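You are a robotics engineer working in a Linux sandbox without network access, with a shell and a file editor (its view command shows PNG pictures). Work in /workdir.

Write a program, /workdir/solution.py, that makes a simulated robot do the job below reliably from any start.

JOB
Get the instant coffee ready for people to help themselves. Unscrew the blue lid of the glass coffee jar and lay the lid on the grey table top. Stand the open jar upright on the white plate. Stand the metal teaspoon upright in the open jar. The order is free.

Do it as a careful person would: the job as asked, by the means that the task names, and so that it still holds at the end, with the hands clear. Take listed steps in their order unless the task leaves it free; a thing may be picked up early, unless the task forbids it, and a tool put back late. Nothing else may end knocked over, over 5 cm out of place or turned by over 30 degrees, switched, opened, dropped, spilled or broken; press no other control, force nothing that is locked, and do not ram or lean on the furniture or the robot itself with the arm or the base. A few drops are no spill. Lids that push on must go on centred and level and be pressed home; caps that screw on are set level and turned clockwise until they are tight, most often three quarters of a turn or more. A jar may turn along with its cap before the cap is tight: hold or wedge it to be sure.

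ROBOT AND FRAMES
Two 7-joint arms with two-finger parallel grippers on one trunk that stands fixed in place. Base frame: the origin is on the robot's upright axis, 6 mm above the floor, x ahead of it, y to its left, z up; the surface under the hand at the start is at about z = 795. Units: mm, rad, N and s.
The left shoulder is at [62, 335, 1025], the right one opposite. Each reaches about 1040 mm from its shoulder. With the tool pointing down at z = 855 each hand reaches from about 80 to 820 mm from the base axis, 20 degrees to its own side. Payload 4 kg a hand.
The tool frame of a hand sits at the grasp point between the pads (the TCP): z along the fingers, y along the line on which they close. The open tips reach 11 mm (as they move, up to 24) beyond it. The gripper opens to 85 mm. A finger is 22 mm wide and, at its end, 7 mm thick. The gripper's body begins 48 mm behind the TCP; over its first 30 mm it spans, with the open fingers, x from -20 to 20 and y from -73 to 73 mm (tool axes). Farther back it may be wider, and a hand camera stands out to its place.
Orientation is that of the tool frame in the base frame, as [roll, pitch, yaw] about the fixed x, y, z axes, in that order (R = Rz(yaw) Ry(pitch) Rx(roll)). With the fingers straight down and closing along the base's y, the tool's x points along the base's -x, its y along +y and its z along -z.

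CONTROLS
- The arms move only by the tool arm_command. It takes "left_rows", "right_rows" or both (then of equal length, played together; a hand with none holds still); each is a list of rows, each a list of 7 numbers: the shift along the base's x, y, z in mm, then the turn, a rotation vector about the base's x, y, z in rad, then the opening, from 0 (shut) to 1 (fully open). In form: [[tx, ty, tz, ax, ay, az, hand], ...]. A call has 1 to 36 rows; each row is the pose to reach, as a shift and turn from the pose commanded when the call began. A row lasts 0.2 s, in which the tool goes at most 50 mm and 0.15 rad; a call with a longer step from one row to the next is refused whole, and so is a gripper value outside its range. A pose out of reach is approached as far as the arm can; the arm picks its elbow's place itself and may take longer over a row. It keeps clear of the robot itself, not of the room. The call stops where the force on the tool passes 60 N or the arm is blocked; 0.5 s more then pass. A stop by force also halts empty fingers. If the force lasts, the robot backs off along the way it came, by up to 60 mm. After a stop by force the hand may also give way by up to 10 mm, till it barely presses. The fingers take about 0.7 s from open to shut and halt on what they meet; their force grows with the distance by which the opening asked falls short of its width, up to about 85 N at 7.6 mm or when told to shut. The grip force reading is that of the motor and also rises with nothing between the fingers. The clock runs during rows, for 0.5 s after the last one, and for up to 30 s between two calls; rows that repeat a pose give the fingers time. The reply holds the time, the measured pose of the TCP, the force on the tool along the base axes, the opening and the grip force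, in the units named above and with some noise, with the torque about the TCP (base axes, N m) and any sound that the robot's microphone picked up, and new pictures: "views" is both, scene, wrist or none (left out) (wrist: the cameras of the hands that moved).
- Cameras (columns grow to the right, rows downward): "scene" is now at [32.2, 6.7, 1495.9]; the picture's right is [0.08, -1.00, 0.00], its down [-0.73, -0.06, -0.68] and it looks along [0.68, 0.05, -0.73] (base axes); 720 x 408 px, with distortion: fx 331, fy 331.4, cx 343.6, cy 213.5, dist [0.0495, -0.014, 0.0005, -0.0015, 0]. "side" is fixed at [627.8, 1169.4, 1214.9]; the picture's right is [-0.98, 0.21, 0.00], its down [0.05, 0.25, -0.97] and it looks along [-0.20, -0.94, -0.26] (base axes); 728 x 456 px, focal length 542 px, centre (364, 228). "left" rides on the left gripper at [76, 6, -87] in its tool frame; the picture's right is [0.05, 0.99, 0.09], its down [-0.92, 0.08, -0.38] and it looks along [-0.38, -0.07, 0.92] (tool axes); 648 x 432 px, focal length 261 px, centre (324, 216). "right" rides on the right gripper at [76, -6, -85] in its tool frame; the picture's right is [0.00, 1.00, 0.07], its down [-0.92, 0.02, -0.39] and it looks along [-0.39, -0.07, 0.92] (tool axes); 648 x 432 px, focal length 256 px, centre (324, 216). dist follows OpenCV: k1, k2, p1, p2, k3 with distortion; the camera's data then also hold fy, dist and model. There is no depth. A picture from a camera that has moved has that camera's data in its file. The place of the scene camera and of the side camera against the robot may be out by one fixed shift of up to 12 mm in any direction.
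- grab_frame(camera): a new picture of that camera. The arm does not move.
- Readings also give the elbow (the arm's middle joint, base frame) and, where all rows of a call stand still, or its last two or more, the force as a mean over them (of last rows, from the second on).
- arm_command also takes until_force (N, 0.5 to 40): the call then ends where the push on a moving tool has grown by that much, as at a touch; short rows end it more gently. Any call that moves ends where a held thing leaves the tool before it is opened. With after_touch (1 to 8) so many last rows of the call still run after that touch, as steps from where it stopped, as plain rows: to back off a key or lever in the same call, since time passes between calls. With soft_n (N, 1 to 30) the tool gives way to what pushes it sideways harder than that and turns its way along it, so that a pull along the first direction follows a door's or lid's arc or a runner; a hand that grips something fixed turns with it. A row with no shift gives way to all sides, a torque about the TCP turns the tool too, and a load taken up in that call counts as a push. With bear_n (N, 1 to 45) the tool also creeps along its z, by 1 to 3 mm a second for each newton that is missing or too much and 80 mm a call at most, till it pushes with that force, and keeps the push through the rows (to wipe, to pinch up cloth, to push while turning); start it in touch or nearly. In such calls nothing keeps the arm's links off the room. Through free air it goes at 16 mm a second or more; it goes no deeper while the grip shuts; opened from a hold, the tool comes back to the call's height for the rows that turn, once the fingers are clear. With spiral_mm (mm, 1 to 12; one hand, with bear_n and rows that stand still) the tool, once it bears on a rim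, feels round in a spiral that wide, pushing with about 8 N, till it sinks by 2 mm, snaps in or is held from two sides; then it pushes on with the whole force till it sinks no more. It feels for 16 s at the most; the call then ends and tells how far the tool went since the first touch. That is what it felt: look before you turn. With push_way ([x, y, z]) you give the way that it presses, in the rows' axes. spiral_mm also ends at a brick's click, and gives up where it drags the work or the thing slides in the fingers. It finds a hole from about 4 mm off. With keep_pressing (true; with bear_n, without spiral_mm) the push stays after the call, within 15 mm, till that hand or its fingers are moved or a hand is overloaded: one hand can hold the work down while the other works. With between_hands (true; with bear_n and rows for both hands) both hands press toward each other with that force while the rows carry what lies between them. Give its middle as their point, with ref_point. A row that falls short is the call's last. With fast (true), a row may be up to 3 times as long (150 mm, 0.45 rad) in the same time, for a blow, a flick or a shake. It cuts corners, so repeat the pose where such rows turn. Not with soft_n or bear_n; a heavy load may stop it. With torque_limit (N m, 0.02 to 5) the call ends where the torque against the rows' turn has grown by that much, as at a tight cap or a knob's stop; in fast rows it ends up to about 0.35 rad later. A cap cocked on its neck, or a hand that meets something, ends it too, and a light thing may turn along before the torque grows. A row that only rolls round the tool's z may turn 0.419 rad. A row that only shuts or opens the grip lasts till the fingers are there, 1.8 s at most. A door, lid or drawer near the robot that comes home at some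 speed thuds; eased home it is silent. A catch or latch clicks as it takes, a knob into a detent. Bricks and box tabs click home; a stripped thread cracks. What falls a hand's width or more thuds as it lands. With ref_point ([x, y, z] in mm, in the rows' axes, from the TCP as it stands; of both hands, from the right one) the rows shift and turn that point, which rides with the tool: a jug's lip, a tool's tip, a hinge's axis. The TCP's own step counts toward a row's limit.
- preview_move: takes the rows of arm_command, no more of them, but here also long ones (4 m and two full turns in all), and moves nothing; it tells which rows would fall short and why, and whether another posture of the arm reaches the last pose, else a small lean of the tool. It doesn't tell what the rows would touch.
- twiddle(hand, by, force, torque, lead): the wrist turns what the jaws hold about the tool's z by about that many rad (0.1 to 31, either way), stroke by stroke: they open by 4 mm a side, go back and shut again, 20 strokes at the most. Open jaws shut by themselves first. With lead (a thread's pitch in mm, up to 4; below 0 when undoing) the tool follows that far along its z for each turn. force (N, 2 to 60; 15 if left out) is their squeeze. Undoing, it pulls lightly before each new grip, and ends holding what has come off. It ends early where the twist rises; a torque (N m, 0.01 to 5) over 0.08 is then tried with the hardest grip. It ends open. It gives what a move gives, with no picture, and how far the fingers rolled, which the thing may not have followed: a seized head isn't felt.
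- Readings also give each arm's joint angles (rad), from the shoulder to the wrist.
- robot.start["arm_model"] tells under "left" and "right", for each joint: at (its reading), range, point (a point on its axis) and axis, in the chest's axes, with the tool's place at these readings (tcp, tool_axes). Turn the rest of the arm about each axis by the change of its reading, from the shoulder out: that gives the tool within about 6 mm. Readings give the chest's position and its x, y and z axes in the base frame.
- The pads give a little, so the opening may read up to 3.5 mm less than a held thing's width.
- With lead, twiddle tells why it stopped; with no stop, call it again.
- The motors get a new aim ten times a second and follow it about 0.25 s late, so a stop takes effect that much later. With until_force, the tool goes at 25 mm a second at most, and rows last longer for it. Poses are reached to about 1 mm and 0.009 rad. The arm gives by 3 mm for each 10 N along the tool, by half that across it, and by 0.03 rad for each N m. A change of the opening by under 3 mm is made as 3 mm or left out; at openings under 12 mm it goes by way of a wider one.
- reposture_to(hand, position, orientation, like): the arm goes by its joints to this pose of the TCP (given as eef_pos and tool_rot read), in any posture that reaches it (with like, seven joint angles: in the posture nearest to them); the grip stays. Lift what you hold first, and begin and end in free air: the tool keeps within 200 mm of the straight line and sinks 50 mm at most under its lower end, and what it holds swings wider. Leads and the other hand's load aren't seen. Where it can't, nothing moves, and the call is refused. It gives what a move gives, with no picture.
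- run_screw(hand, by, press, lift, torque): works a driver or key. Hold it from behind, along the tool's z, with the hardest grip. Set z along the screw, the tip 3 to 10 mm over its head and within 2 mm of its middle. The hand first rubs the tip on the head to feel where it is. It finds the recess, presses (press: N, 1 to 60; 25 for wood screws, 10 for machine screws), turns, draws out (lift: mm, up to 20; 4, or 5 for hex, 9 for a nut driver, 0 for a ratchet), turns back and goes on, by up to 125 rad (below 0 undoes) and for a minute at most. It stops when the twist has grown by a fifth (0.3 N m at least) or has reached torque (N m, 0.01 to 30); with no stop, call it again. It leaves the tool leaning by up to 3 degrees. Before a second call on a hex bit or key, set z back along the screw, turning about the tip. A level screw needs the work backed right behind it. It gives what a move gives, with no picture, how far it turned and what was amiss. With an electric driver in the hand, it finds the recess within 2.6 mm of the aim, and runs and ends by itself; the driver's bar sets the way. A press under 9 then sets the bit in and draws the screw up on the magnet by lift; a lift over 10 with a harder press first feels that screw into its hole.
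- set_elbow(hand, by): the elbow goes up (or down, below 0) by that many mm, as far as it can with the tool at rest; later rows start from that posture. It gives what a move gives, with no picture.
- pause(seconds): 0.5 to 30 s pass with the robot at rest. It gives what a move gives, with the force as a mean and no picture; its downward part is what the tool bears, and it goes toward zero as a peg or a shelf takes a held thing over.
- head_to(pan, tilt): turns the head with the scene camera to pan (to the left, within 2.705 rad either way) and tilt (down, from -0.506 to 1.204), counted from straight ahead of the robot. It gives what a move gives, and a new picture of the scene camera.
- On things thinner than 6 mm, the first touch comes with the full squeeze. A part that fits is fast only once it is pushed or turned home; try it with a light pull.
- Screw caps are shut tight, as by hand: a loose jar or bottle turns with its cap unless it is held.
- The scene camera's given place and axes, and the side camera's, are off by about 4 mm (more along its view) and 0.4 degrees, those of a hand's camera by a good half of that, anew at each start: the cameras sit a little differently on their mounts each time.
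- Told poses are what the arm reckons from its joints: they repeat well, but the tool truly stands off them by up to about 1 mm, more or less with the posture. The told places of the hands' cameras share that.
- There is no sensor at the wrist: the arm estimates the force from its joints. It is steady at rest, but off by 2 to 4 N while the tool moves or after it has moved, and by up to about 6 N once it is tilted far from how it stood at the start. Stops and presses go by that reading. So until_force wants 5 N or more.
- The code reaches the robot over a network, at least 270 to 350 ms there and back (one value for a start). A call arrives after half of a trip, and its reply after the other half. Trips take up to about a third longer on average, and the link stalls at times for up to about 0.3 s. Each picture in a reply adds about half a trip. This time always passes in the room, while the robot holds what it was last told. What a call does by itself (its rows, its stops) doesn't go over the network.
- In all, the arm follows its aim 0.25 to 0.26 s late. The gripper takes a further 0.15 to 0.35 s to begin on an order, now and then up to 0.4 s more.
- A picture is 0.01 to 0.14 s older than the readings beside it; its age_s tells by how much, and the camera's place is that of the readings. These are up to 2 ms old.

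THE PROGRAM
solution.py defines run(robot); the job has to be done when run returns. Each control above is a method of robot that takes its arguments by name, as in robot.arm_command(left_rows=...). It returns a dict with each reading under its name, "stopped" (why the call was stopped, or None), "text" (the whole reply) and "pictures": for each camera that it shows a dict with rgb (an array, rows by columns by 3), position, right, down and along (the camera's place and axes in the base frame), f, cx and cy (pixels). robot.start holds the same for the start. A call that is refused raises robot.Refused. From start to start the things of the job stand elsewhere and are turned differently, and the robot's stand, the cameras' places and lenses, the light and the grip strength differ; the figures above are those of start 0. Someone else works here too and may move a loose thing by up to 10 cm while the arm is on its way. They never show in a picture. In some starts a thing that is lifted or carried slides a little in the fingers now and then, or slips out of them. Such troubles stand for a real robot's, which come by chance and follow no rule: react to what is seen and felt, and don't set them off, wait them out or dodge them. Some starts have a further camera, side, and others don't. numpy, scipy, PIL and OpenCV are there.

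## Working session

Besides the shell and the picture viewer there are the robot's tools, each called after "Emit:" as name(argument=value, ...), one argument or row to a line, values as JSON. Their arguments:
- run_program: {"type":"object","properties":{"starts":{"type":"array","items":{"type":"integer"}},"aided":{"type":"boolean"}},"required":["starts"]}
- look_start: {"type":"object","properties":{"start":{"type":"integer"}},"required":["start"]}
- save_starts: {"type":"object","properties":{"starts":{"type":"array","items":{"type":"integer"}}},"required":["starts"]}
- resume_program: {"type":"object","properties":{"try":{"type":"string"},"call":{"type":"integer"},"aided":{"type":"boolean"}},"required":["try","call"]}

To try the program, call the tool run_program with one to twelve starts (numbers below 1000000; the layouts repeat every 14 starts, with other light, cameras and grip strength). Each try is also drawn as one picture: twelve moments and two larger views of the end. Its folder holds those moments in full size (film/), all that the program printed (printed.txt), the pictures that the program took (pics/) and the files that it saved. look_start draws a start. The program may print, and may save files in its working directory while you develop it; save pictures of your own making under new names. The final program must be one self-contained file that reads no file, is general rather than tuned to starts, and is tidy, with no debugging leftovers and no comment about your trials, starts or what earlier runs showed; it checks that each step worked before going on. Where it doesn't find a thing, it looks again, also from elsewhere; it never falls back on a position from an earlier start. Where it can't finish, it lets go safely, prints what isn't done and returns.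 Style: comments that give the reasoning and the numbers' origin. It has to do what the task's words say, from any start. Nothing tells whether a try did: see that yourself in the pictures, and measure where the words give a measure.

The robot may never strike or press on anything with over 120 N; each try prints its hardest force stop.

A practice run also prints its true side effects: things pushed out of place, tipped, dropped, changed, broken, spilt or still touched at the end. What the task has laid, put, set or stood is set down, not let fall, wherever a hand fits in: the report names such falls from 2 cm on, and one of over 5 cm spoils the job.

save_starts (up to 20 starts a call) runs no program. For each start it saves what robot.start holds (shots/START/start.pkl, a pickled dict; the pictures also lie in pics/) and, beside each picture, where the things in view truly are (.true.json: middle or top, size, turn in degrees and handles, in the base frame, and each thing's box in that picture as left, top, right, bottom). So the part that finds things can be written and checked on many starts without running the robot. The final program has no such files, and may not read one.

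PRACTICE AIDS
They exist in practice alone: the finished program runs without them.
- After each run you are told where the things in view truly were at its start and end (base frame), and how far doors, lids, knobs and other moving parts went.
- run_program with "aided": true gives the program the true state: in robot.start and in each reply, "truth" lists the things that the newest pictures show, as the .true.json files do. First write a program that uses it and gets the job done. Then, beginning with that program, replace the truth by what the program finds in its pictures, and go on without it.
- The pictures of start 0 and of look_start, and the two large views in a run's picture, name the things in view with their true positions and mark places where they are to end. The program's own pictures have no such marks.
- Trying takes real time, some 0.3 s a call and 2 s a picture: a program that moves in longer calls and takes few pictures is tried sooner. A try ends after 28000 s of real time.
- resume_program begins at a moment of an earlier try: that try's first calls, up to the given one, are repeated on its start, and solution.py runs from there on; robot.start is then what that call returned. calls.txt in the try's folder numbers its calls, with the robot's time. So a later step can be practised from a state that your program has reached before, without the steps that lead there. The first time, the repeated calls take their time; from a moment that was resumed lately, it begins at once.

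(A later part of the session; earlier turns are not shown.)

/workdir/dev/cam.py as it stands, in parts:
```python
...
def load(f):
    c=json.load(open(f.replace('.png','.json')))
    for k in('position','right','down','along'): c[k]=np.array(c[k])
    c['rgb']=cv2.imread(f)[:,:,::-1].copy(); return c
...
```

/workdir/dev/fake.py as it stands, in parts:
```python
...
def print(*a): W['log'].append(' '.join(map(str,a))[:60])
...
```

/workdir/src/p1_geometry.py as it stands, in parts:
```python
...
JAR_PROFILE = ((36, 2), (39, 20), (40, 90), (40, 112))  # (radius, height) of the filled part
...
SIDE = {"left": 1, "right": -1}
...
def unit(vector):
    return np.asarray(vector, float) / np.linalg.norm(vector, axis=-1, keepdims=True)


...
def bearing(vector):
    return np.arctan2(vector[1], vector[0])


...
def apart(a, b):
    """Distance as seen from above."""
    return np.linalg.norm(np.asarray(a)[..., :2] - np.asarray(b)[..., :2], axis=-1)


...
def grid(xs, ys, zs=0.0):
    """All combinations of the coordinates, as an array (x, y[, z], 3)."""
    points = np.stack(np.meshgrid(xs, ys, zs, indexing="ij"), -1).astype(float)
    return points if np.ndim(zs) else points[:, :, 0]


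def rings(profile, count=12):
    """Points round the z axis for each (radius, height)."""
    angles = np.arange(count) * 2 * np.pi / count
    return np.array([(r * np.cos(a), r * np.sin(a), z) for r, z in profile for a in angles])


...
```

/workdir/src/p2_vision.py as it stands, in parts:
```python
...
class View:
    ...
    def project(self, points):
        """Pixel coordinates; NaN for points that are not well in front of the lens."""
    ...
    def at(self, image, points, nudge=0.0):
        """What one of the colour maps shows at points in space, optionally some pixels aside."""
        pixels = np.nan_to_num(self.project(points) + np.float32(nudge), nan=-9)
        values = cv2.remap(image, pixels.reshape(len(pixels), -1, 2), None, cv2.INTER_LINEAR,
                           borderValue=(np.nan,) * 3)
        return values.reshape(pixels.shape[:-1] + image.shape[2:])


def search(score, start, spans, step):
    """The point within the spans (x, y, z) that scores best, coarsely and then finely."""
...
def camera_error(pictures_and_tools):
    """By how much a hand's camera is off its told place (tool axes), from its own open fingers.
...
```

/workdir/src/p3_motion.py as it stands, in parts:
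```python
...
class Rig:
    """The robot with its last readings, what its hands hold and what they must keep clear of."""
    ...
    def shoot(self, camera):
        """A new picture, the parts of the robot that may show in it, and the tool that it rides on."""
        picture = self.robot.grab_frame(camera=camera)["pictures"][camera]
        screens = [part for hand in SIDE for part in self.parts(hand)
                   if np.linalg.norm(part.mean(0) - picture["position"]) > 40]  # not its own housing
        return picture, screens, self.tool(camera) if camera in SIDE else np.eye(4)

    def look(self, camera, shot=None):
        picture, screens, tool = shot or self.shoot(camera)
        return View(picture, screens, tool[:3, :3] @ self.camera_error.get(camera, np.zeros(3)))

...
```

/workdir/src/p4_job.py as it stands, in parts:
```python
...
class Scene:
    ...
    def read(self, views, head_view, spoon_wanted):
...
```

```bash
cd /workdir && cat > dev/rep.py <<'EOF'
# replay helpers: views of a recorded try
import pickle,glob,time,sys,os
OFFLINE=True
for f in sorted(glob.glob('/workdir/src/p[0-9]*.py')): exec(compile(open(f).read(),f,'exec'))
np.set_printoptions(precision=1,suppress=True,linewidth=200,legacy='1.25')
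VERB=False
def note(*a):
    if VERB: print('   note',*a)
class Rec:
    def __init__(s,name):
        s.name=name; s.rec=pickle.load(open(f'/workdir/runs/{name}/rec.pkl','rb')); s.start=s.rec[0][2]; s.rig=Rig(s)
        s.frames=[i for i,r in enumerate(s.rec) if r[0]=='grab_frame']
        for h in SIDE:
            sh=[s.shot(i) for i in s.frames[:6] if s.cam(i)==h]
            s.rig.camera_error[h]=camera_error([(a,c) for a,b,c in sh])
    def cam(s,i): return s.rec[i][1]['camera']
    def state(s,i): return next(r[2] for r in s.rec[i::-1] if isinstance(r[2],dict) and 'time_s' in r[2] and 'left_eef_pos' in r[2])
    def pic(s,i):
        p=dict(s.rec[i][2]['pictures'][s.cam(i)]); p['rgb']=cv2.imdecode(np.frombuffer(p['rgb'],np.uint8),1); return p
    def grab_frame(s,camera): return {'pictures':{camera:s.pic(s.i)}}
    def shot(s,i): s.i=i; s.rig.state=s.state(i); return s.rig.shoot(s.cam(i))
    def view(s,i): return s.rig.look(s.cam(i),s.shot(i))
    def truth(s,i):
        T={}
        for r in s.rec[:i+1]:
            if isinstance(r[2],dict):
                for t in r[2].get('truth') or []: T[t['name']]=t
        return T
    def foot(s,i,name):
        t=s.truth(i)[{'jar':'coffee jar','plate':'side plate','spoon':'teaspoon'}.get(name,name)]; return np.array(t['centre'][:2]+[t['foot_top_z'][0]])
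    def who(s):
        # call number -> calling functions of the next call with readings
        return {int(l.split()[0][1:]):l for l in open(f'/workdir/runs/{s.name}/log.txt') if l.startswith('#')}
EOF
cat > /tmp/a.py <<'EOF'
exec(open('/workdir/dev/rep.py').read())
for n in ('012_start0','012_start3'):
    R=Rec(n); print(n,R.rig.camera_error, R.truth(20).keys())
    print([(i,R.cam(i)[0]) for i in R.frames if R.cam(i) in SIDE and R.state(i)[R.cam(i)+'_eef_pos'][2]<1100])
    print({k:v for k,v in R.truth(20).items() if 'table' in k})
EOF
python /tmp/a.py; head -60 runs/012_start0/log.txt | cut -c1-260
```

```text
012_start0 {'left': array([-1. , -1.8,  3. ]), 'right': array([ 0.2, -0.5, -3.8])} dict_keys(['coffee jar', 'sorting table top', 'side plate', 'teaspoon', 'original contract', 'requisition form', 'lid', 'circular', 'blank paper block', 'mug'])
[(21, 'r'), (23, 'r'), (43, 'r'), (45, 'r'), (63, 'r'), (65, 'r'), (85, 'r'), (87, 'r'), (107, 'r'), (109, 'r')]
{'sorting table top': {'name': 'sorting table top', 'top': [524.0, 60.0, 795.0], 'size': [1160.0, 560.0], 'yaw': -85.0}}
012_start3 {'left': array([ 2.5, -0.8,  1. ]), 'right': array([ 0.2, -1.2,  2. ])} dict_keys(['coffee jar', 'sorting table top', 'side plate', 'teaspoon', 'lid', 'mug', 'blank paper block', 'circular', 'original contract', 'requisition form'])
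[(20, 'r'), (37, 'r'), (54, 'r'), (71, 'r'), (73, 'r'), (82, 'l'), (121, 'l'), (147, 'r'), (149, 'r')]
{'sorting table top': {'name': 'sorting table top', 'top': [542.0, -1.0, 801.0], 'size': [1160.0, 560.0], 'yaw': 85.0}}
#1 t1 <module> R [ 369.2  -70.3 1148.5] F [-0.1  0.4 -0.3] w 85.10 0.10 q [ 0.7  0.2 -0.   1.3  0.   1.6  2.4] 
#2 t4 clear_hands/move L [ 333.9  172.7 1307.9] F [-1.6  0.7 -1.2] w 85.10 0.00 q [ 0.4 -0.1 -0.1  1.1 -0.   1.8  2.6] 
#3 t6 clear_hands/move R [ 369.5  -70.5 1228.9] F [ 0.7 -1.  -0.5] w 85.10 0.10 q [ 0.7  0.2 -0.   1.   0.   1.9  2.4] 
#4 t13 clear_hands/travel L [ 480.7  439.1 1194.7] F [-1.1 -0.8 -1.1] w 85.10 0.20 q [-0.2  0.1  0.1  1.3 -0.1  1.4  0.3] 
#5 t20 clear_hands/travel R [ 480.8 -439.  1195.4] F [-0.5  1.3  0. ] w 85.10 0.10 q [-0.3  0.1  0.1  1.3 -0.1  1.4  0.3] 
#6 t23 survey/travel L [ 399.5  199.  1194.9] F [ 0.   0.6 -0.7] w 85.10 0.10 q [ 0.2  0.  -0.2  1.4  0.1  1.6 -0.4] 
#7 t27 survey/travel R [ 399.6 -198.5 1195.1] F [ 0.2 -0.4  0.1] w 85.10 0.10 q [ 0.2  0.  -0.2  1.3  0.1  1.6 -0.4] 
#8 grab_frame {'camera': 'left'}
#9 grab_frame {'camera': 'right'}
#10 t30 survey/travel L [ 620.   168.8 1195. ] F [-0.9  0.8 -1.5] w 85.10 0.10 q [ 0.4  0.4 -0.   1.   0.1  1.4 -0.4] 
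#11 t32 survey/travel R [ 620.1 -168.7 1194.9] F [-0.8  0.8 -2.6] w 85.10 0.00 q [ 0.3  0.4 -0.   1.   0.1  1.4 -0.4] 
#12 grab_frame {'camera': 'left'}
#13 grab_frame {'camera': 'right'}
#14 t35 survey/travel L [ 479.8  438.9 1195. ] F [-0.4 -0.3 -1. ] w 85.10 0.10 q [-0.3  0.1  0.   1.3 -0.1  1.4  0.3] 
#15 t38 survey/travel R [ 480.9 -438.7 1195.1] F [ 0.3 -0.3 -1.2] w 85.10 0.10 q [-0.3  0.1  0.   1.3 -0.1  1.4  0.3] 
#16 grab_frame {'camera': 'left'}
#17 grab_frame {'camera': 'right'}
#18 grab_frame {'camera': 'scene'}
table 4.75 [539.5  76.9   0. ]
plate [692. 360.   0.] 0.89
jar (([735.5  65.8 796. ] 0.35 0.41) ([387.8 680.8 796. ] 0.17 0.12))
mug [ 678. -288.  796.] 0.51
lid [738.  64. 937.] 0.94
spoons (([658. -60.] 91.79 0.24) ([470.4 455.4] 94.57 0.16) ([564.6 -97.9] -83.73 0.14))
SURVEY z 796.00 jar [735.5  65.8 796. ] err [-2.5  1.8  2. ]; lid [736.   64.  934.5] err [-2.   0.  -0.5]; plate [692. 360. 796.] err [-2. -1.  2.]; spoon [658. -60. 796.] err [-3.  1.  2.] dyaw -0; mug [ 681.  -288.8  796. ] err [ 0.  17.2  2. ] dyaw 2;
plan_jar right 1.03 [692. 360. 801.]
#19 t58 serve_jar/take_jar/travel R [681.6 -45.5 978.1] F [0.8 2.7 0.9] w 85.10 0.00 q [ 0.   0.9 -0.   1.8  1.1 -1.2 -0.2] 
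#20 t60 serve_jar/take_jar/travel R [667.2 -46.2 884.6] F [0.3 2.2 2.6] w 85.10 0.10 q [ 0.   1.  -0.   1.8  1.1 -1.2 -0.2] 
#21 grab_frame {'camera': 'right'}
jar (([737.5  64.2 796. ] 0.37 0.48) ([648.5 139.8 796. ] 0.20 0.05))
CLOSE jar [737.5  64.2 796. ] err [-0.5  0.2  2. ]
#22 t64 serve_jar/take_jar/move R [702.3   6.6 871.9] F [1.1 2.1 0.1] w 85.10 0.10 q [ 0.1  1.1 -0.1  1.7  1.  -1.1 -0.3] 
#23 grab_frame {'camera': 'right'}
jar (([771.   97.2 796. ] 0.26 0.50) ([691.  144.5 796. ] 0.22 0.02))
#24 t66 clear_hands/move R [661.6 -61.7 886.8] F [0.9 2.9 0.6] w 85.10 0.10 q [-0.   1.  -0.   1.8  1.1 -1.2 -0.2] 
#25 t67 clear_hands/travel L [ 480.3  438.6 1194.9] F [-1.   0.2 -1.1] w 85.10 0.10 q [-0.3  0.1  0.   1.3 -0.1  1.4  0.3] 
#26 t69 clear_hands/travel R [675.3 -61.8 978. ] F [0.9 2.4 0.7] w 85.10 0.10 q [-0.   0.9 -0.1  1.8  1.1 -1.2 -0.2] 
#27 t78 clear_hands/travel R [ 480.6 -439.1 1195.7] F [ 0.2  0.5 -2.1] w 85.10 0.20 q [-0.4  0.1 -0.1  1.3 -0.1  1.4  0.3] 
#28 t82 survey/travel L [ 399.4  198.5 1194.8] F [-0.4  1.2 -1.4] w 85.10 0.00 q [ 0.4  0.  -0.1  1.4  0.1  1.6 -0.4] 
#29 t85 survey/travel R [ 399.7 -198.2 1194.8] F [-0.7  0.2 -0.9] w 85.10 0.10 q [ 0.2  0.  -0.2  1.4  0.1  1.6 -0.4] 
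#30 grab_frame {'camera': 'left'}
#31 grab_frame {'camera': 'right'}
#32 t88 survey/travel L [ 620.   168.5 1194.9] F [-1.3  0.1 -0.9] w 85.10 0.10 q [ 0.3  0.4 -0.   1.   0.2  1.4 -0.4] 
#33 t90 survey/travel R [ 619.9 -168.5 1195.2] F [ 0.1  0.9 -1.2] w 85.10 0.10 q [ 0.4  0.4 -0.   1.   0.1  1.4 -0.4] 
#34 grab_frame {'camera': 'left'}
#35 grab_frame {'camera': 'right'}
#36 t93 survey/travel L [ 480.1  439.1 1195.4] F [-1.3 -0.5 -1.9] w 85.10 0.00 q [-0.2  0.1  0.1  1.3 -0.1  1.4  0.3] 
#37 t96 survey/travel R [ 480.5 -438.9 1195.7] F [ 0.2  0.3 -0.8] w 85.10 0.00 q [-0.3  0.1  0.1  1.3 -0.1  1.4  0.3] 
#38 grab_frame {'camera': 'left'}
#39 grab_frame {'camera': 'right'}
#40 grab_frame {'camera': 'scene'}
plate [692. 360.   0.] 0.89
jar (([735.8  65.2 796. ] 0.36 0.41) ([386.  677.8 796. ] 0.17 0.13))
mug [ 678. -288.  796.] 0.51
lid [738.  64. 937.] 0.94
spoons (([658.  -60.8] 91.79 0.25) ([471.5 456.2] 97.79 0.16) ([565.9 -91.5] 103.07 0.15))
SURVEY z 796.00 jar [735.8  65.2 796. ] err [-2.2  1.2  2. ]; lid [736.   64.  934.5] err [-2.   0.  -0.5]; plate [692. 360. 796.] err [-2. -1.  2.]; spoon [658.  -60.8 796. ] err [-3.   0.2  2. ] dyaw -0; mug [ 681.  -287.2  796. ] err [ 0.  18.8  2. ] dyaw 2
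plan_jar right 1.03 [692. 360. 801.]
#41 t113 serve_jar/take_jar/travel R [681.8 -45.8 978.7] F [0.2 3.6 0.8] w 85.10 0.00 q [ 0.   0.9 -0.1  1.8  1.1 -1.2 -0.2] 
#42 t114 serve_jar/take_jar/travel R [667.5 -46.2 883.8] F [0.1 3.1 0.8] w 85.10 0.10 q [ 0.   1.  -0.   1.8  1.  -1.2 -0.2] 
```

```bash
cd /workdir && cat > /tmp/a.py <<'EOF'
exec(open('/workdir/dev/rep.py').read())
ims=[]
for n,ii in (('012_start0',(21,23)),('012_start3',(20,71,73,147,149,82))):
    R=Rec(n)
    for i in ii:
        V=R.view(i); im=R.pic(i)['rgb'].copy(); f=R.foot(i,'jar')
        for p in V.project(rings(JAR_PROFILE,60)+f): 
            if np.isfinite(p).all(): cv2.circle(im,tuple(np.round(p).astype(int)),0,(255,0,0),-1)
        m=np.isnan(V.grey); im[m]=im[m]//2+np.array([0,60,0],np.uint8)
        ims.append(im)
cv2.imwrite('/tmp/a.png',np.vstack([np.hstack(ims[k:k+2]) for k in range(0,6,2)])[...,::-1])
cv2.imwrite('/tmp/b.png',np.hstack(ims[6:8])[...,::-1])
EOF
python /tmp/a.py
```

```text
(no output)
```

View /tmp/a.png

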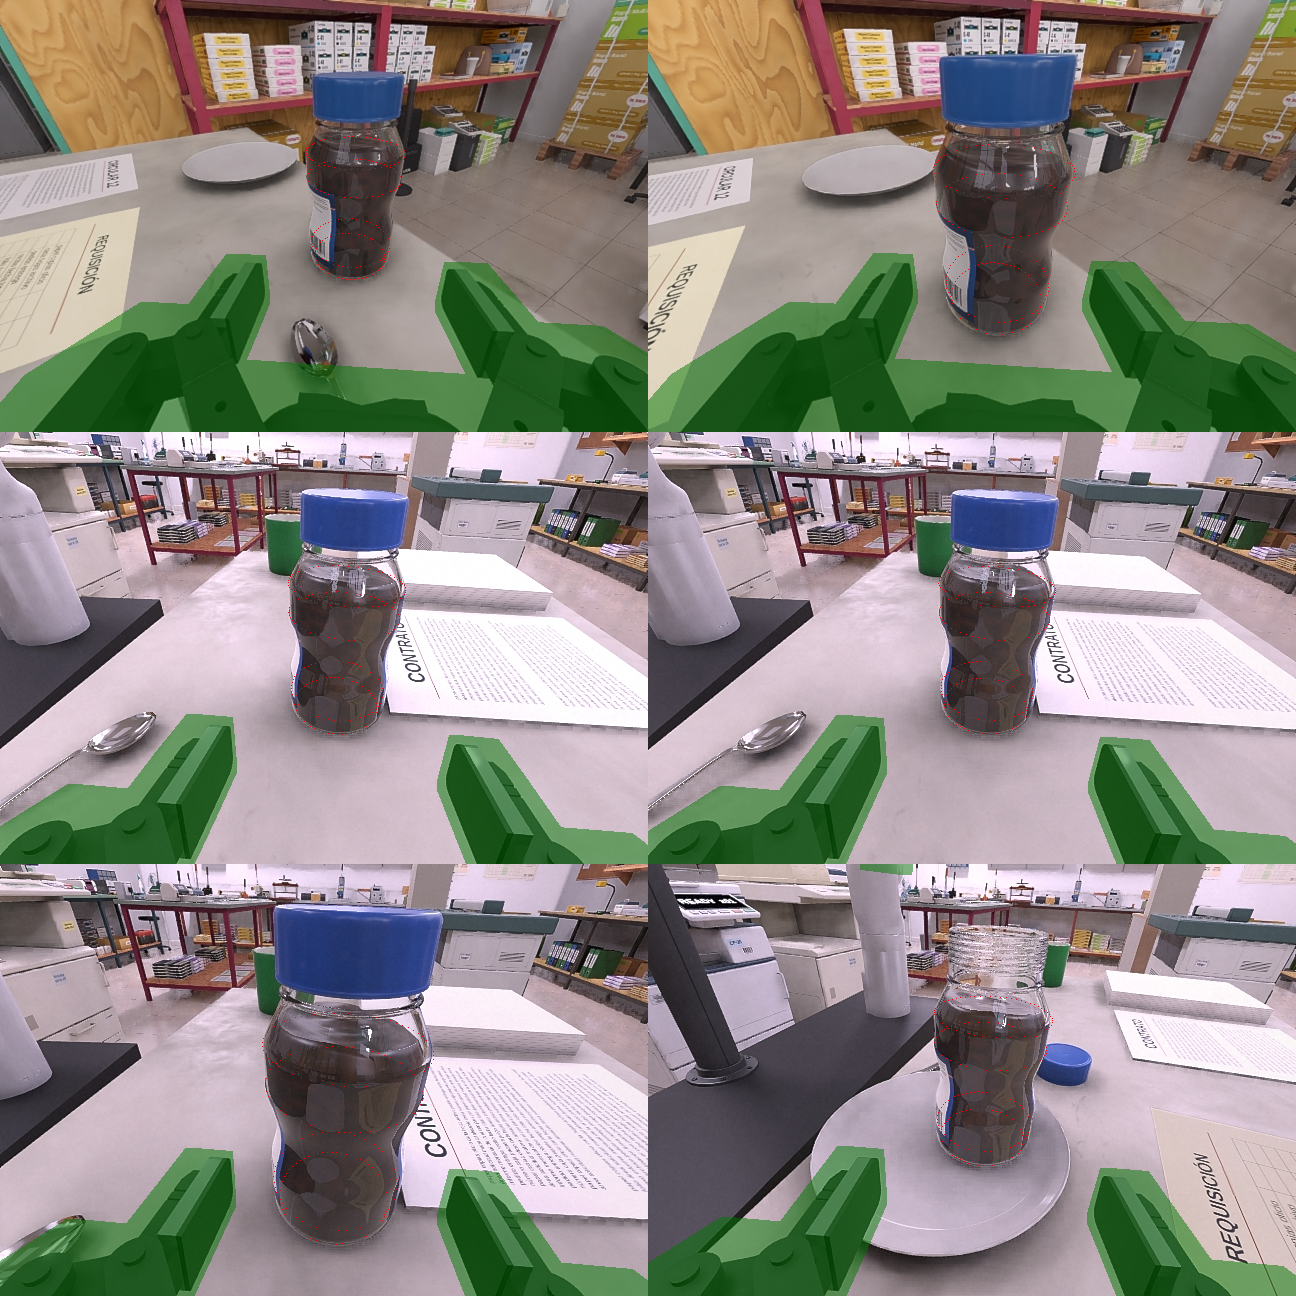

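```bash
cd /workdir && cat > /tmp/a.py <<'EOF'
exec(open('/workdir/dev/rep.py').read())
ims=[]
for n,ii in (('012_start0',(23,)),('012_start3',(73,149))):
    R=Rec(n)
    for i in ii:
        V=R.view(i); im=R.pic(i)['rgb'].astype(np.float32); f=R.foot(i,'jar'); print(R.truth(i)['coffee jar'])
        d=apart(V.origin,f); b=bearing(V.origin-f)
        r=np.arange(-50,50,.25)[None,:]; z=np.arange(175,-10,-.25)[:,None]
        ph=b+np.sign(r)*np.arccos(np.abs(r)/d)
        P=f+np.stack(np.broadcast_arrays(np.abs(r)*np.cos(ph),np.abs(r)*np.sin(ph),z),-1)
        o=np.nan_to_num(V.at(im,P)).astype(np.uint8)
        for rr in (-40,-35,-30,30,35,40): o[::4,int((rr+50)*4)]=(255,255,0)
        for zz in range(0,170,20): o[int((175-zz)*4),::4]=(0,255,255); cv2.putText(o,str(zz),(0,int((175-zz)*4)),0,.4,(255,0,0))
        ims.append(o)
cv2.imwrite('/tmp/a.png',np.hstack(ims)[...,::-1])
EOF
python /tmp/a.py; python - <<'EOF'
import json,glob
for s in range(20):
    T={t['name']:t for f in glob.glob(f'/workdir/shots/{s}/pics/*.true.json') for t in (lambda j:j if isinstance(j,list) else j['things'])(json.load(open(f)))}
    print(s,[(k,T[k].get('size')) for k in ('coffee jar','lid','side plate','teaspoon','mug','sorting table top') if k in T])
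EOF
```

```text
{'name': 'coffee jar', 'centre': [738.0, 64.0, 876.0], 'size': [80.0, 80.0, 163.0], 'yaw': -178.0, 'tilt': 0, 'foot_top_z': [794.0, 957.0]}
{'name': 'coffee jar', 'centre': [490.0, 115.0, 883.0], 'size': [80.0, 80.0, 163.0], 'yaw': 179.0, 'tilt': 0, 'foot_top_z': [801.0, 964.0]}
{'name': 'coffee jar', 'centre': [363.0, -109.0, 889.0], 'size': [80.0, 80.0, 163.0], 'yaw': -155.0, 'tilt': 0, 'foot_top_z': [807.0, 970.0]}
0 [('coffee jar', [80.0, 80.0, 163.0]), ('lid', [66.0, 65.0, 26.0]), ('side plate', [200.0, 197.0, 20.0]), ('teaspoon', [140.0, 29.0, 14.0]), ('sorting table top', [1160.0, 560.0])]
1 [('coffee jar', [80.0, 80.0, 163.0]), ('lid', [66.0, 65.0, 26.0]), ('side plate', [200.0, 197.0, 20.0]), ('teaspoon', [140.0, 29.0, 14.0]), ('sorting table top', [1160.0, 560.0])]
2 [('coffee jar', [80.0, 80.0, 163.0]), ('lid', [66.0, 65.0, 26.0]), ('side plate', [200.0, 197.0, 20.0]), ('teaspoon', [140.0, 29.0, 14.0]), ('sorting table top', [1160.0, 560.0])]
3 [('coffee jar', [80.0, 80.0, 163.0]), ('lid', [66.0, 65.0, 26.0]), ('side plate', [200.0, 197.0, 20.0]), ('teaspoon', [140.0, 29.0, 14.0]), ('sorting table top', [1160.0, 560.0])]
4 [('coffee jar', [80.0, 80.0, 163.0]), ('lid', [66.0, 65.0, 26.0]), ('side plate', [200.0, 197.0, 20.0]), ('teaspoon', [140.0, 29.0, 14.0]), ('sorting table top', [1160.0, 560.0])]
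5 [('coffee jar', [80.0, 80.0, 163.0]), ('lid', [66.0, 65.0, 26.0]), ('side plate', [200.0, 197.0, 20.0]), ('teaspoon', [140.0, 29.0, 14.0]), ('mug', [116.0, 78.0, 95.0]), ('sorting table top', [1160.0, 560.0])]
6 [('coffee jar', [80.0, 80.0, 163.0]), ('lid', [66.0, 65.0, 26.0]), ('side plate', [200.0, 197.0, 20.0]), ('teaspoon', [140.0, 29.0, 14.0]), ('sorting table top', [1160.0, 560.0])]
7 [('coffee jar', [80.0, 80.0, 163.0]), ('lid', [66.0, 65.0, 26.0]), ('side plate', [200.0, 197.0, 20.0]), ('teaspoon', [140.0, 29.0, 14.0]), ('sorting table top', [1160.0, 560.0])]
8 [('coffee jar', [80.0, 80.0, 163.0]), ('lid', [66.0, 65.0, 26.0]), ('side plate', [200.0, 197.0, 20.0]), ('teaspoon', [140.0, 29.0, 14.0]), ('sorting table top', [1160.0, 560.0])]
9 [('coffee jar', [80.0, 80.0, 163.0]), ('lid', [66.0, 65.0, 26.0]), ('side plate', [200.0, 197.0, 20.0]), ('teaspoon', [140.0, 29.0, 14.0]), ('sorting table top', [1160.0, 560.0])]
10 [('coffee jar', [80.0, 80.0, 163.0]), ('lid', [66.0, 65.0, 26.0]), ('side plate', [200.0, 197.0, 20.0]), ('teaspoon', [140.0, 29.0, 14.0]), ('sorting table top', [1160.0, 560.0])]
11 [('coffee jar', [80.0, 80.0, 163.0]), ('lid', [66.0, 65.0, 26.0]), ('side plate', [200.0, 197.0, 20.0]), ('teaspoon', [140.0, 29.0, 14.0]), ('sorting table top', [1160.0, 560.0])]
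12 [('coffee jar', [80.0, 80.0, 163.0]), ('lid', [66.0, 65.0, 26.0]), ('side plate', [200.0, 197.0, 20.0]), ('teaspoon', [140.0, 29.0, 14.0]), ('sorting table top', [1160.0, 560.0])]
13 [('coffee jar', [80.0, 80.0, 163.0]), ('lid', [66.0, 65.0, 26.0]), ('side plate', [200.0, 197.0, 20.0]), ('teaspoon', [140.0, 29.0, 14.0]), ('sorting table top', [1160.0, 560.0])]
14 [('coffee jar', [80.0, 80.0, 163.0]), ('lid', [66.0, 65.0, 26.0]), ('side plate', [200.0, 197.0, 20.0]), ('teaspoon', [140.0, 29.0, 14.0]), ('sorting table top', [1160.0, 560.0])]
15 [('coffee jar', [80.0, 80.0, 163.0]), ('lid', [66.0, 65.0, 26.0]), ('side plate', [200.0, 197.0, 20.0]), ('teaspoon', [140.0, 29.0, 14.0]), ('sorting table top', [1160.0, 560.0])]
16 [('coffee jar', [80.0, 80.0, 163.0]), ('lid', [66.0, 65.0, 26.0]), ('side plate', [200.0, 197.0, 20.0]), ('teaspoon', [140.0, 29.0, 14.0]), ('sorting table top', [1160.0, 560.0])]
17 [('coffee jar', [80.0, 80.0, 163.0]), ('lid', [66.0, 65.0, 26.0]), ('side plate', [200.0, 197.0, 20.0]), ('teaspoon', [140.0, 29.0, 14.0]), ('mug', [116.0, 78.0, 95.0]), ('sorting table top', [1160.0, 560.0])]
18 [('coffee jar', [80.0, 80.0, 163.0]), ('lid', [66.0, 65.0, 26.0]), ('side plate', [200.0, 197.0, 20.0]), ('teaspoon', [140.0, 29.0, 14.0]), ('sorting table top', [1160.0, 560.0])]
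19 [('coffee jar', [80.0, 80.0, 163.0]), ('lid', [66.0, 65.0, 26.0]), ('side plate', [200.0, 197.0, 20.0]), ('teaspoon', [140.0, 29.0, 14.0]), ('mug', [116.0, 78.0, 95.0]), ('sorting table top', [1160.0, 560.0])]
```

View /tmp/a.png

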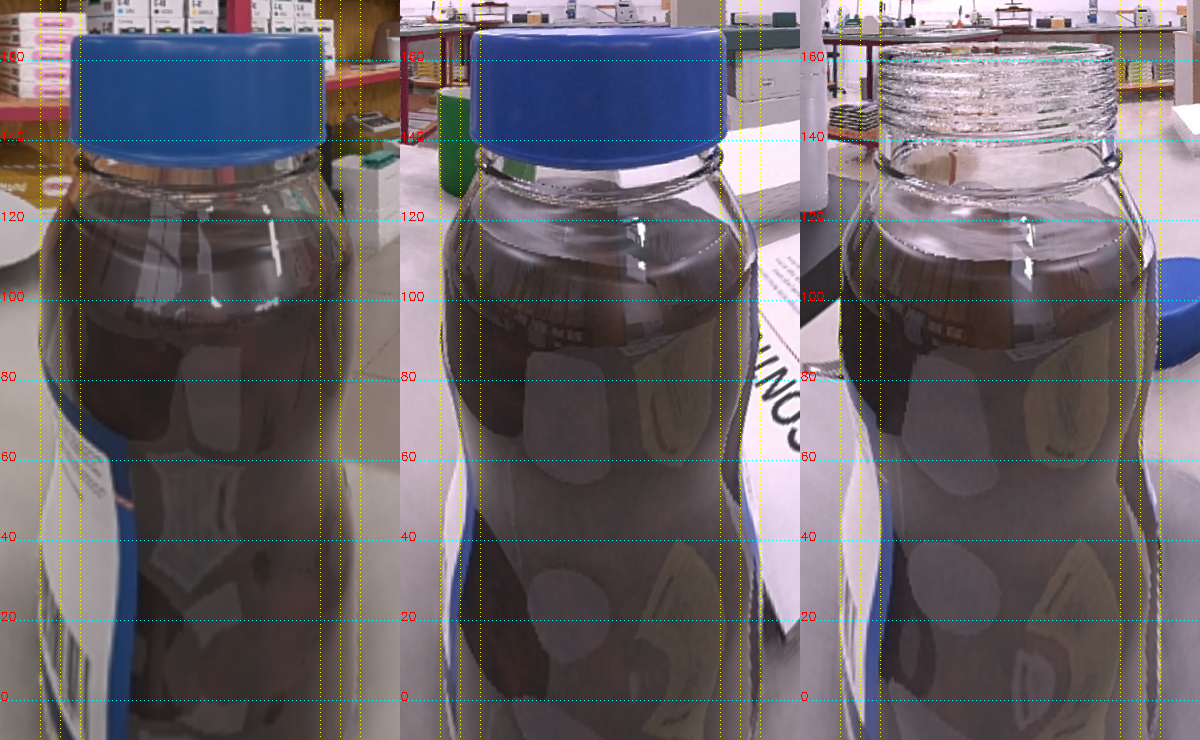

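```bash
cd /workdir && cat > /tmp/a.py <<'EOF'
exec(open('/workdir/dev/rep.py').read())
def silhouette(view, profile, foot):
    radii, heights = np.transpose(profile)
    levels = np.linspace(heights[0], heights[-1], 40)
    surface = rings(zip(np.interp(levels, heights, radii), levels), 72)
    return surface
def fit2(views, colour, profile, foot, spans, step, mode):
    surface = rings(profile, 48); outlines=[]
    for view in views:
        pixels = view.project(surface + foot)
        if not np.isfinite(pixels).all(): continue
        corners = cv2.convexHull(pixels, returnPoints=False)[:, 0]
        corners = np.append(corners, corners[0])
        sides = np.diff(pixels[corners], axis=0)
        along = np.append(0, np.cumsum(np.linalg.norm(sides, axis=1)))
        marks = np.arange(0, along[-1] - 1, max(3, along[-1] / 120))
        points = np.column_stack([np.interp(marks, along, c) for c in surface[corners].T])
        if 'w' in mode:
            radii, heights = np.transpose(profile)
            points[:, :2] = unit(points[:, :2]) * np.interp(points[:, 2:], heights, radii)
        normals = unit(sides[:, ::-1] * (1, -1))[np.searchsorted(along, marks, "right") - 1]
        reach = max(1.2, 0.6 * step * view.focal[0] / np.linalg.norm(surface.mean(0) + foot - view.origin))
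        outlines.append((view, np.atleast_3d(getattr(view, colour)), points, normals * reach))
    def edginess(feet):
        out=[]
        for view,image,points,normals in outlines:
            a,b,c=[view.at(image, feet[:, None] + points, n*normals) for n in (-1,1,3)]
            j=np.abs(b-a).max(-1) if 's' not in mode else np.maximum((b-a).max(-1),0)
            j=j/(j+.4)
            if 'p' in mode: k=np.abs(c-b).max(-1); j=j-.5*k/(k+.4)
            out.append(j)
        out=np.hstack(out); return np.nansum(out,1)/np.maximum(np.isfinite(out).sum(1),40)
    return search(edginess, foot, spans, step) if outlines else (foot, 0.0)
PR=((34,3),(38,10),(38.5,38),(35,60),(38.5,88),(38.5,110))
for n,ii in (('012_start0',(21,23)),('012_start3',(20,73,147,149))):
    R=Rec(n)
    for i in ii:
        V=R.view(i); f=R.foot(i,'jar')
        for pr,mode in ((JAR_PROFILE,''),(PR,'w'),(PR,'ws'),(PR,'wsp')):
            F=[fit2([V],'light',pr,f+s+(7,-5,0),(21,21,0),3.,mode) for s in grid(np.arange(-80,81,40),np.arange(-80,81,40)).reshape(-1,3)]
            F=[fit2([V],'light',pr,p,(3,3,0),3.,mode) for p,_ in F]
            F.sort(key=lambda x:-x[1]); good=[x for x in F if apart(x[0],f)<6]; bad=[x for x in F if apart(x[0],f)>10]
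            print(n,i,mode.ljust(4),[( (p-f)[:2],round(float(s),2)) for p,s in good[:1]+bad[:2]])
EOF
time python /tmp/a.py
```

```text
012_start0 21      [(array([1.8, 2.5]), 0.42), (array([-94.8, -51. ]), 0.35), (array([52.2, 60.5]), 0.34)]
012_start0 21 w    [(array([-1.2,  1. ]), 0.42), (array([-91. , -46.5]), 0.36), (array([46.2, 48.5]), 0.33)]
012_start0 21 ws   [(array([-1.2,  1. ]), 0.37), (array([23.,  4.]), 0.24), (array([47. , 49.2]), 0.24)]
012_start0 21 wsp  [(array([-1.2,  0.2]), 0.23), (array([22.2,  2.5]), 0.15), (array([  4. , -28.5]), 0.15)]
012_start0 23      [(array([35.8, 35.8]), 0.36), (array([-82. , -34.5]), 0.35)]
012_start0 23 w    [(array([-1.2,  0.2]), 0.4), (array([22.8, 58.2]), 0.35), (array([22.8, 58.5]), 0.34)]
012_start0 23 ws   [(array([-0.5,  0.2]), 0.36), (array([25.8, 62.2]), 0.27), (array([25.8, 62. ]), 0.27)]
012_start0 23 wsp  [(array([-0.5,  0.2]), 0.26), (array([ -0.5, -36. ]), 0.17), (array([16.8, 14.8]), 0.15)]
012_start3 20      [(array([1. , 2.5]), 0.42), (array([ 4. , 24.5]), 0.42), (array([ 1.8, 55.5]), 0.39)]
012_start3 20 w    [(array([ 1. , -0.5]), 0.46), (array([ 7., 35.]), 0.39), (array([16. , 68.2]), 0.35)]
012_start3 20 ws   [(array([ 1. , -0.5]), 0.41), (array([  5.5, -18.8]), 0.28), (array([10., 45.]), 0.27)]
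012_start3 20 wsp  [(array([ 1. , -1.2]), 0.28), (array([  3.2, -15.8]), 0.19), (array([ -9. , -27.5]), 0.14)]
012_start3 73      [(array([0.2, 1. ]), 0.43), (array([ 1.8, 17. ]), 0.42), (array([ 60.5, -51.8]), 0.33)]
012_start3 73 w    [(array([ 0.2, -0.5]), 0.45), (array([16., 44.]), 0.37), (array([17.5, 54.8]), 0.35)]
012_start3 73 ws   [(array([ 1. , -1.2]), 0.4), (array([-19.5,  97.5]), 0.27), (array([-17.2, -36.8]), 0.26)]
012_start3 73 wsp  [(array([ 0.2, -1.2]), 0.27), (array([-19.5,  96.8]), 0.17), (array([-17.2, -37.5]), 0.17)]
012_start3 147      [(array([-1.2,  1. ]), 0.4), (array([-2.8, 44.8]), 0.37), (array([-7.2, 63. ]), 0.33)]
012_start3 147 w    [(array([-0.5, -2. ]), 0.42), (array([-2. , 38.8]), 0.36), (array([-2.8, 65.2]), 0.32)]
012_start3 147 ws   [(array([ 0.2, -0.5]), 0.36), (array([-2., 35.]), 0.28), (array([ 13., -24.]), 0.28)]
012_start3 147 wsp  [(array([-0.5, -1.2]), 0.25), (array([ 13.8, -24.8]), 0.18), (array([ 1. , 17.8]), 0.15)]
012_start3 149      [(array([  1., -88.]), 0.4), (array([ 0.2, 23.8]), 0.36)]
012_start3 149 w    [(array([ 0.2, -0.5]), 0.41), (array([ -2. , -88.8]), 0.45), (array([ 1. , 21.5]), 0.37)]
012_start3 149 ws   [(array([ 0.2, -0.5]), 0.34), (array([ 17.5, -34.5]), 0.29), (array([ 0.2, 23. ]), 0.29)]
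012_start3 149 wsp  [(array([ 0.2, -2. ]), 0.22), (array([ 15.2, -33.8]), 0.2), (array([ -9. , -38.2]), 0.17)]
real	0m7.340s
user	0m7.351s
sys	0m0.204s
```

```bash
cd /workdir && python - <<'EOF'
s=open('/tmp/a.py').read()
s=s.replace("            out.append(j)","""            if 'c' in mode: j=j*view.at(view.coffee_or_label, feet[:, None] + points*(.85,.85,1))
            if 'r' in mode: j=j+.3*(view.at(view.coffee_or_label, feet[:, None] + points,-4*normals)-view.at(view.coffee_or_label, feet[:, None] + points,4*normals))
            out.append(j)""")
s=s.replace("((JAR_PROFILE,''),(PR,'w'),(PR,'ws'),(PR,'wsp'))","((PR,'wsc'),(PR,'wsr'),(PR,'wspr'))")
open('/tmp/a2.py','w').write(s)
EOF
python /tmp/a2.py
```

```text
012_start0 21 wsc  [(array([-1.2,  1. ]), 0.33), (array([23.,  4.]), 0.21), (array([46.2, 48.5]), 0.2)]
012_start0 21 wsr  [(array([-1.2,  1. ]), 0.54), (array([21.5,  1.8]), 0.33), (array([43.2, 53. ]), 0.28)]
012_start0 21 wspr [(array([-2. ,  0.2]), 0.41), (array([21.5,  1.8]), 0.23), (array([  4. , -29.2]), 0.2)]
012_start0 23 wsc  [(array([-0.5,  0.2]), 0.3), (array([11.5, 17. ]), 0.22), (array([ -0.5, -37.5]), 0.21)]
012_start0 23 wsr  [(array([-0.5,  0.2]), 0.54), (array([7., 8.]), 0.46), (array([-35.2, -26.2]), 0.33)]
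012_start0 23 wspr [(array([-1.2,  0.2]), 0.44), (array([16.8, 14.8]), 0.27), (array([ -1.2, -37.5]), 0.23)]
012_start3 20 wsc  [(array([ 1. , -0.5]), 0.38), (array([ 1.8, 18.5]), 0.33), (array([  5.5, -17.2]), 0.22)]
012_start3 20 wsr  [(array([ 1. , -1.2]), 0.64), (array([ 1.8, 18.5]), 0.53), (array([  3.2, -15. ]), 0.47)]
012_start3 20 wspr [(array([ 0.2, -1.2]), 0.52), (array([  1.8, -15. ]), 0.38), (array([ -9. , -27.5]), 0.25)]
012_start3 73 wsc  [(array([ 1. , -1.2]), 0.36), (array([ 1. , 10.2]), 0.3), (array([-17.2, -37.5]), 0.24)]
012_start3 73 wsr  [(array([ 1. , -1.2]), 0.62), (array([-18. , -37.5]), 0.39), (array([  8.5, -33.8]), 0.37)]
012_start3 73 wspr [(array([ 0.2, -1.2]), 0.49), (array([-18. , -37.5]), 0.28), (array([-17. , -37.5]), 0.27)]
012_start3 147 wsc  [(array([ 0.2, -0.5]), 0.28), (array([-2.8, 41.8]), 0.22), (array([ 13.8, -25.5]), 0.21)]
012_start3 147 wsr  [(array([-0.5, -1.2]), 0.53), (array([ 13., -24.]), 0.4), (array([ -3. , -25.5]), 0.36)]
012_start3 147 wspr [(array([-0.5, -2. ]), 0.44), (array([ 13., -24.]), 0.31), (array([ 1.8, 10.2]), 0.29)]
012_start3 149 wsc  [(array([ 0.2, -0.5]), 0.25), (array([ 21.2, -43.5]), 0.22), (array([ -9.8, -39.8]), 0.22)]
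012_start3 149 wsr  [(array([ 0.2, -0.5]), 0.49), (array([ 17.5, -34.5]), 0.47), (array([ 21.5, -43.5]), 0.41)]
012_start3 149 wspr [(array([ 0.2, -1.2]), 0.37), (array([ 15.2, -34.5]), 0.37), (array([ -9.8, -38.2]), 0.3)]
```

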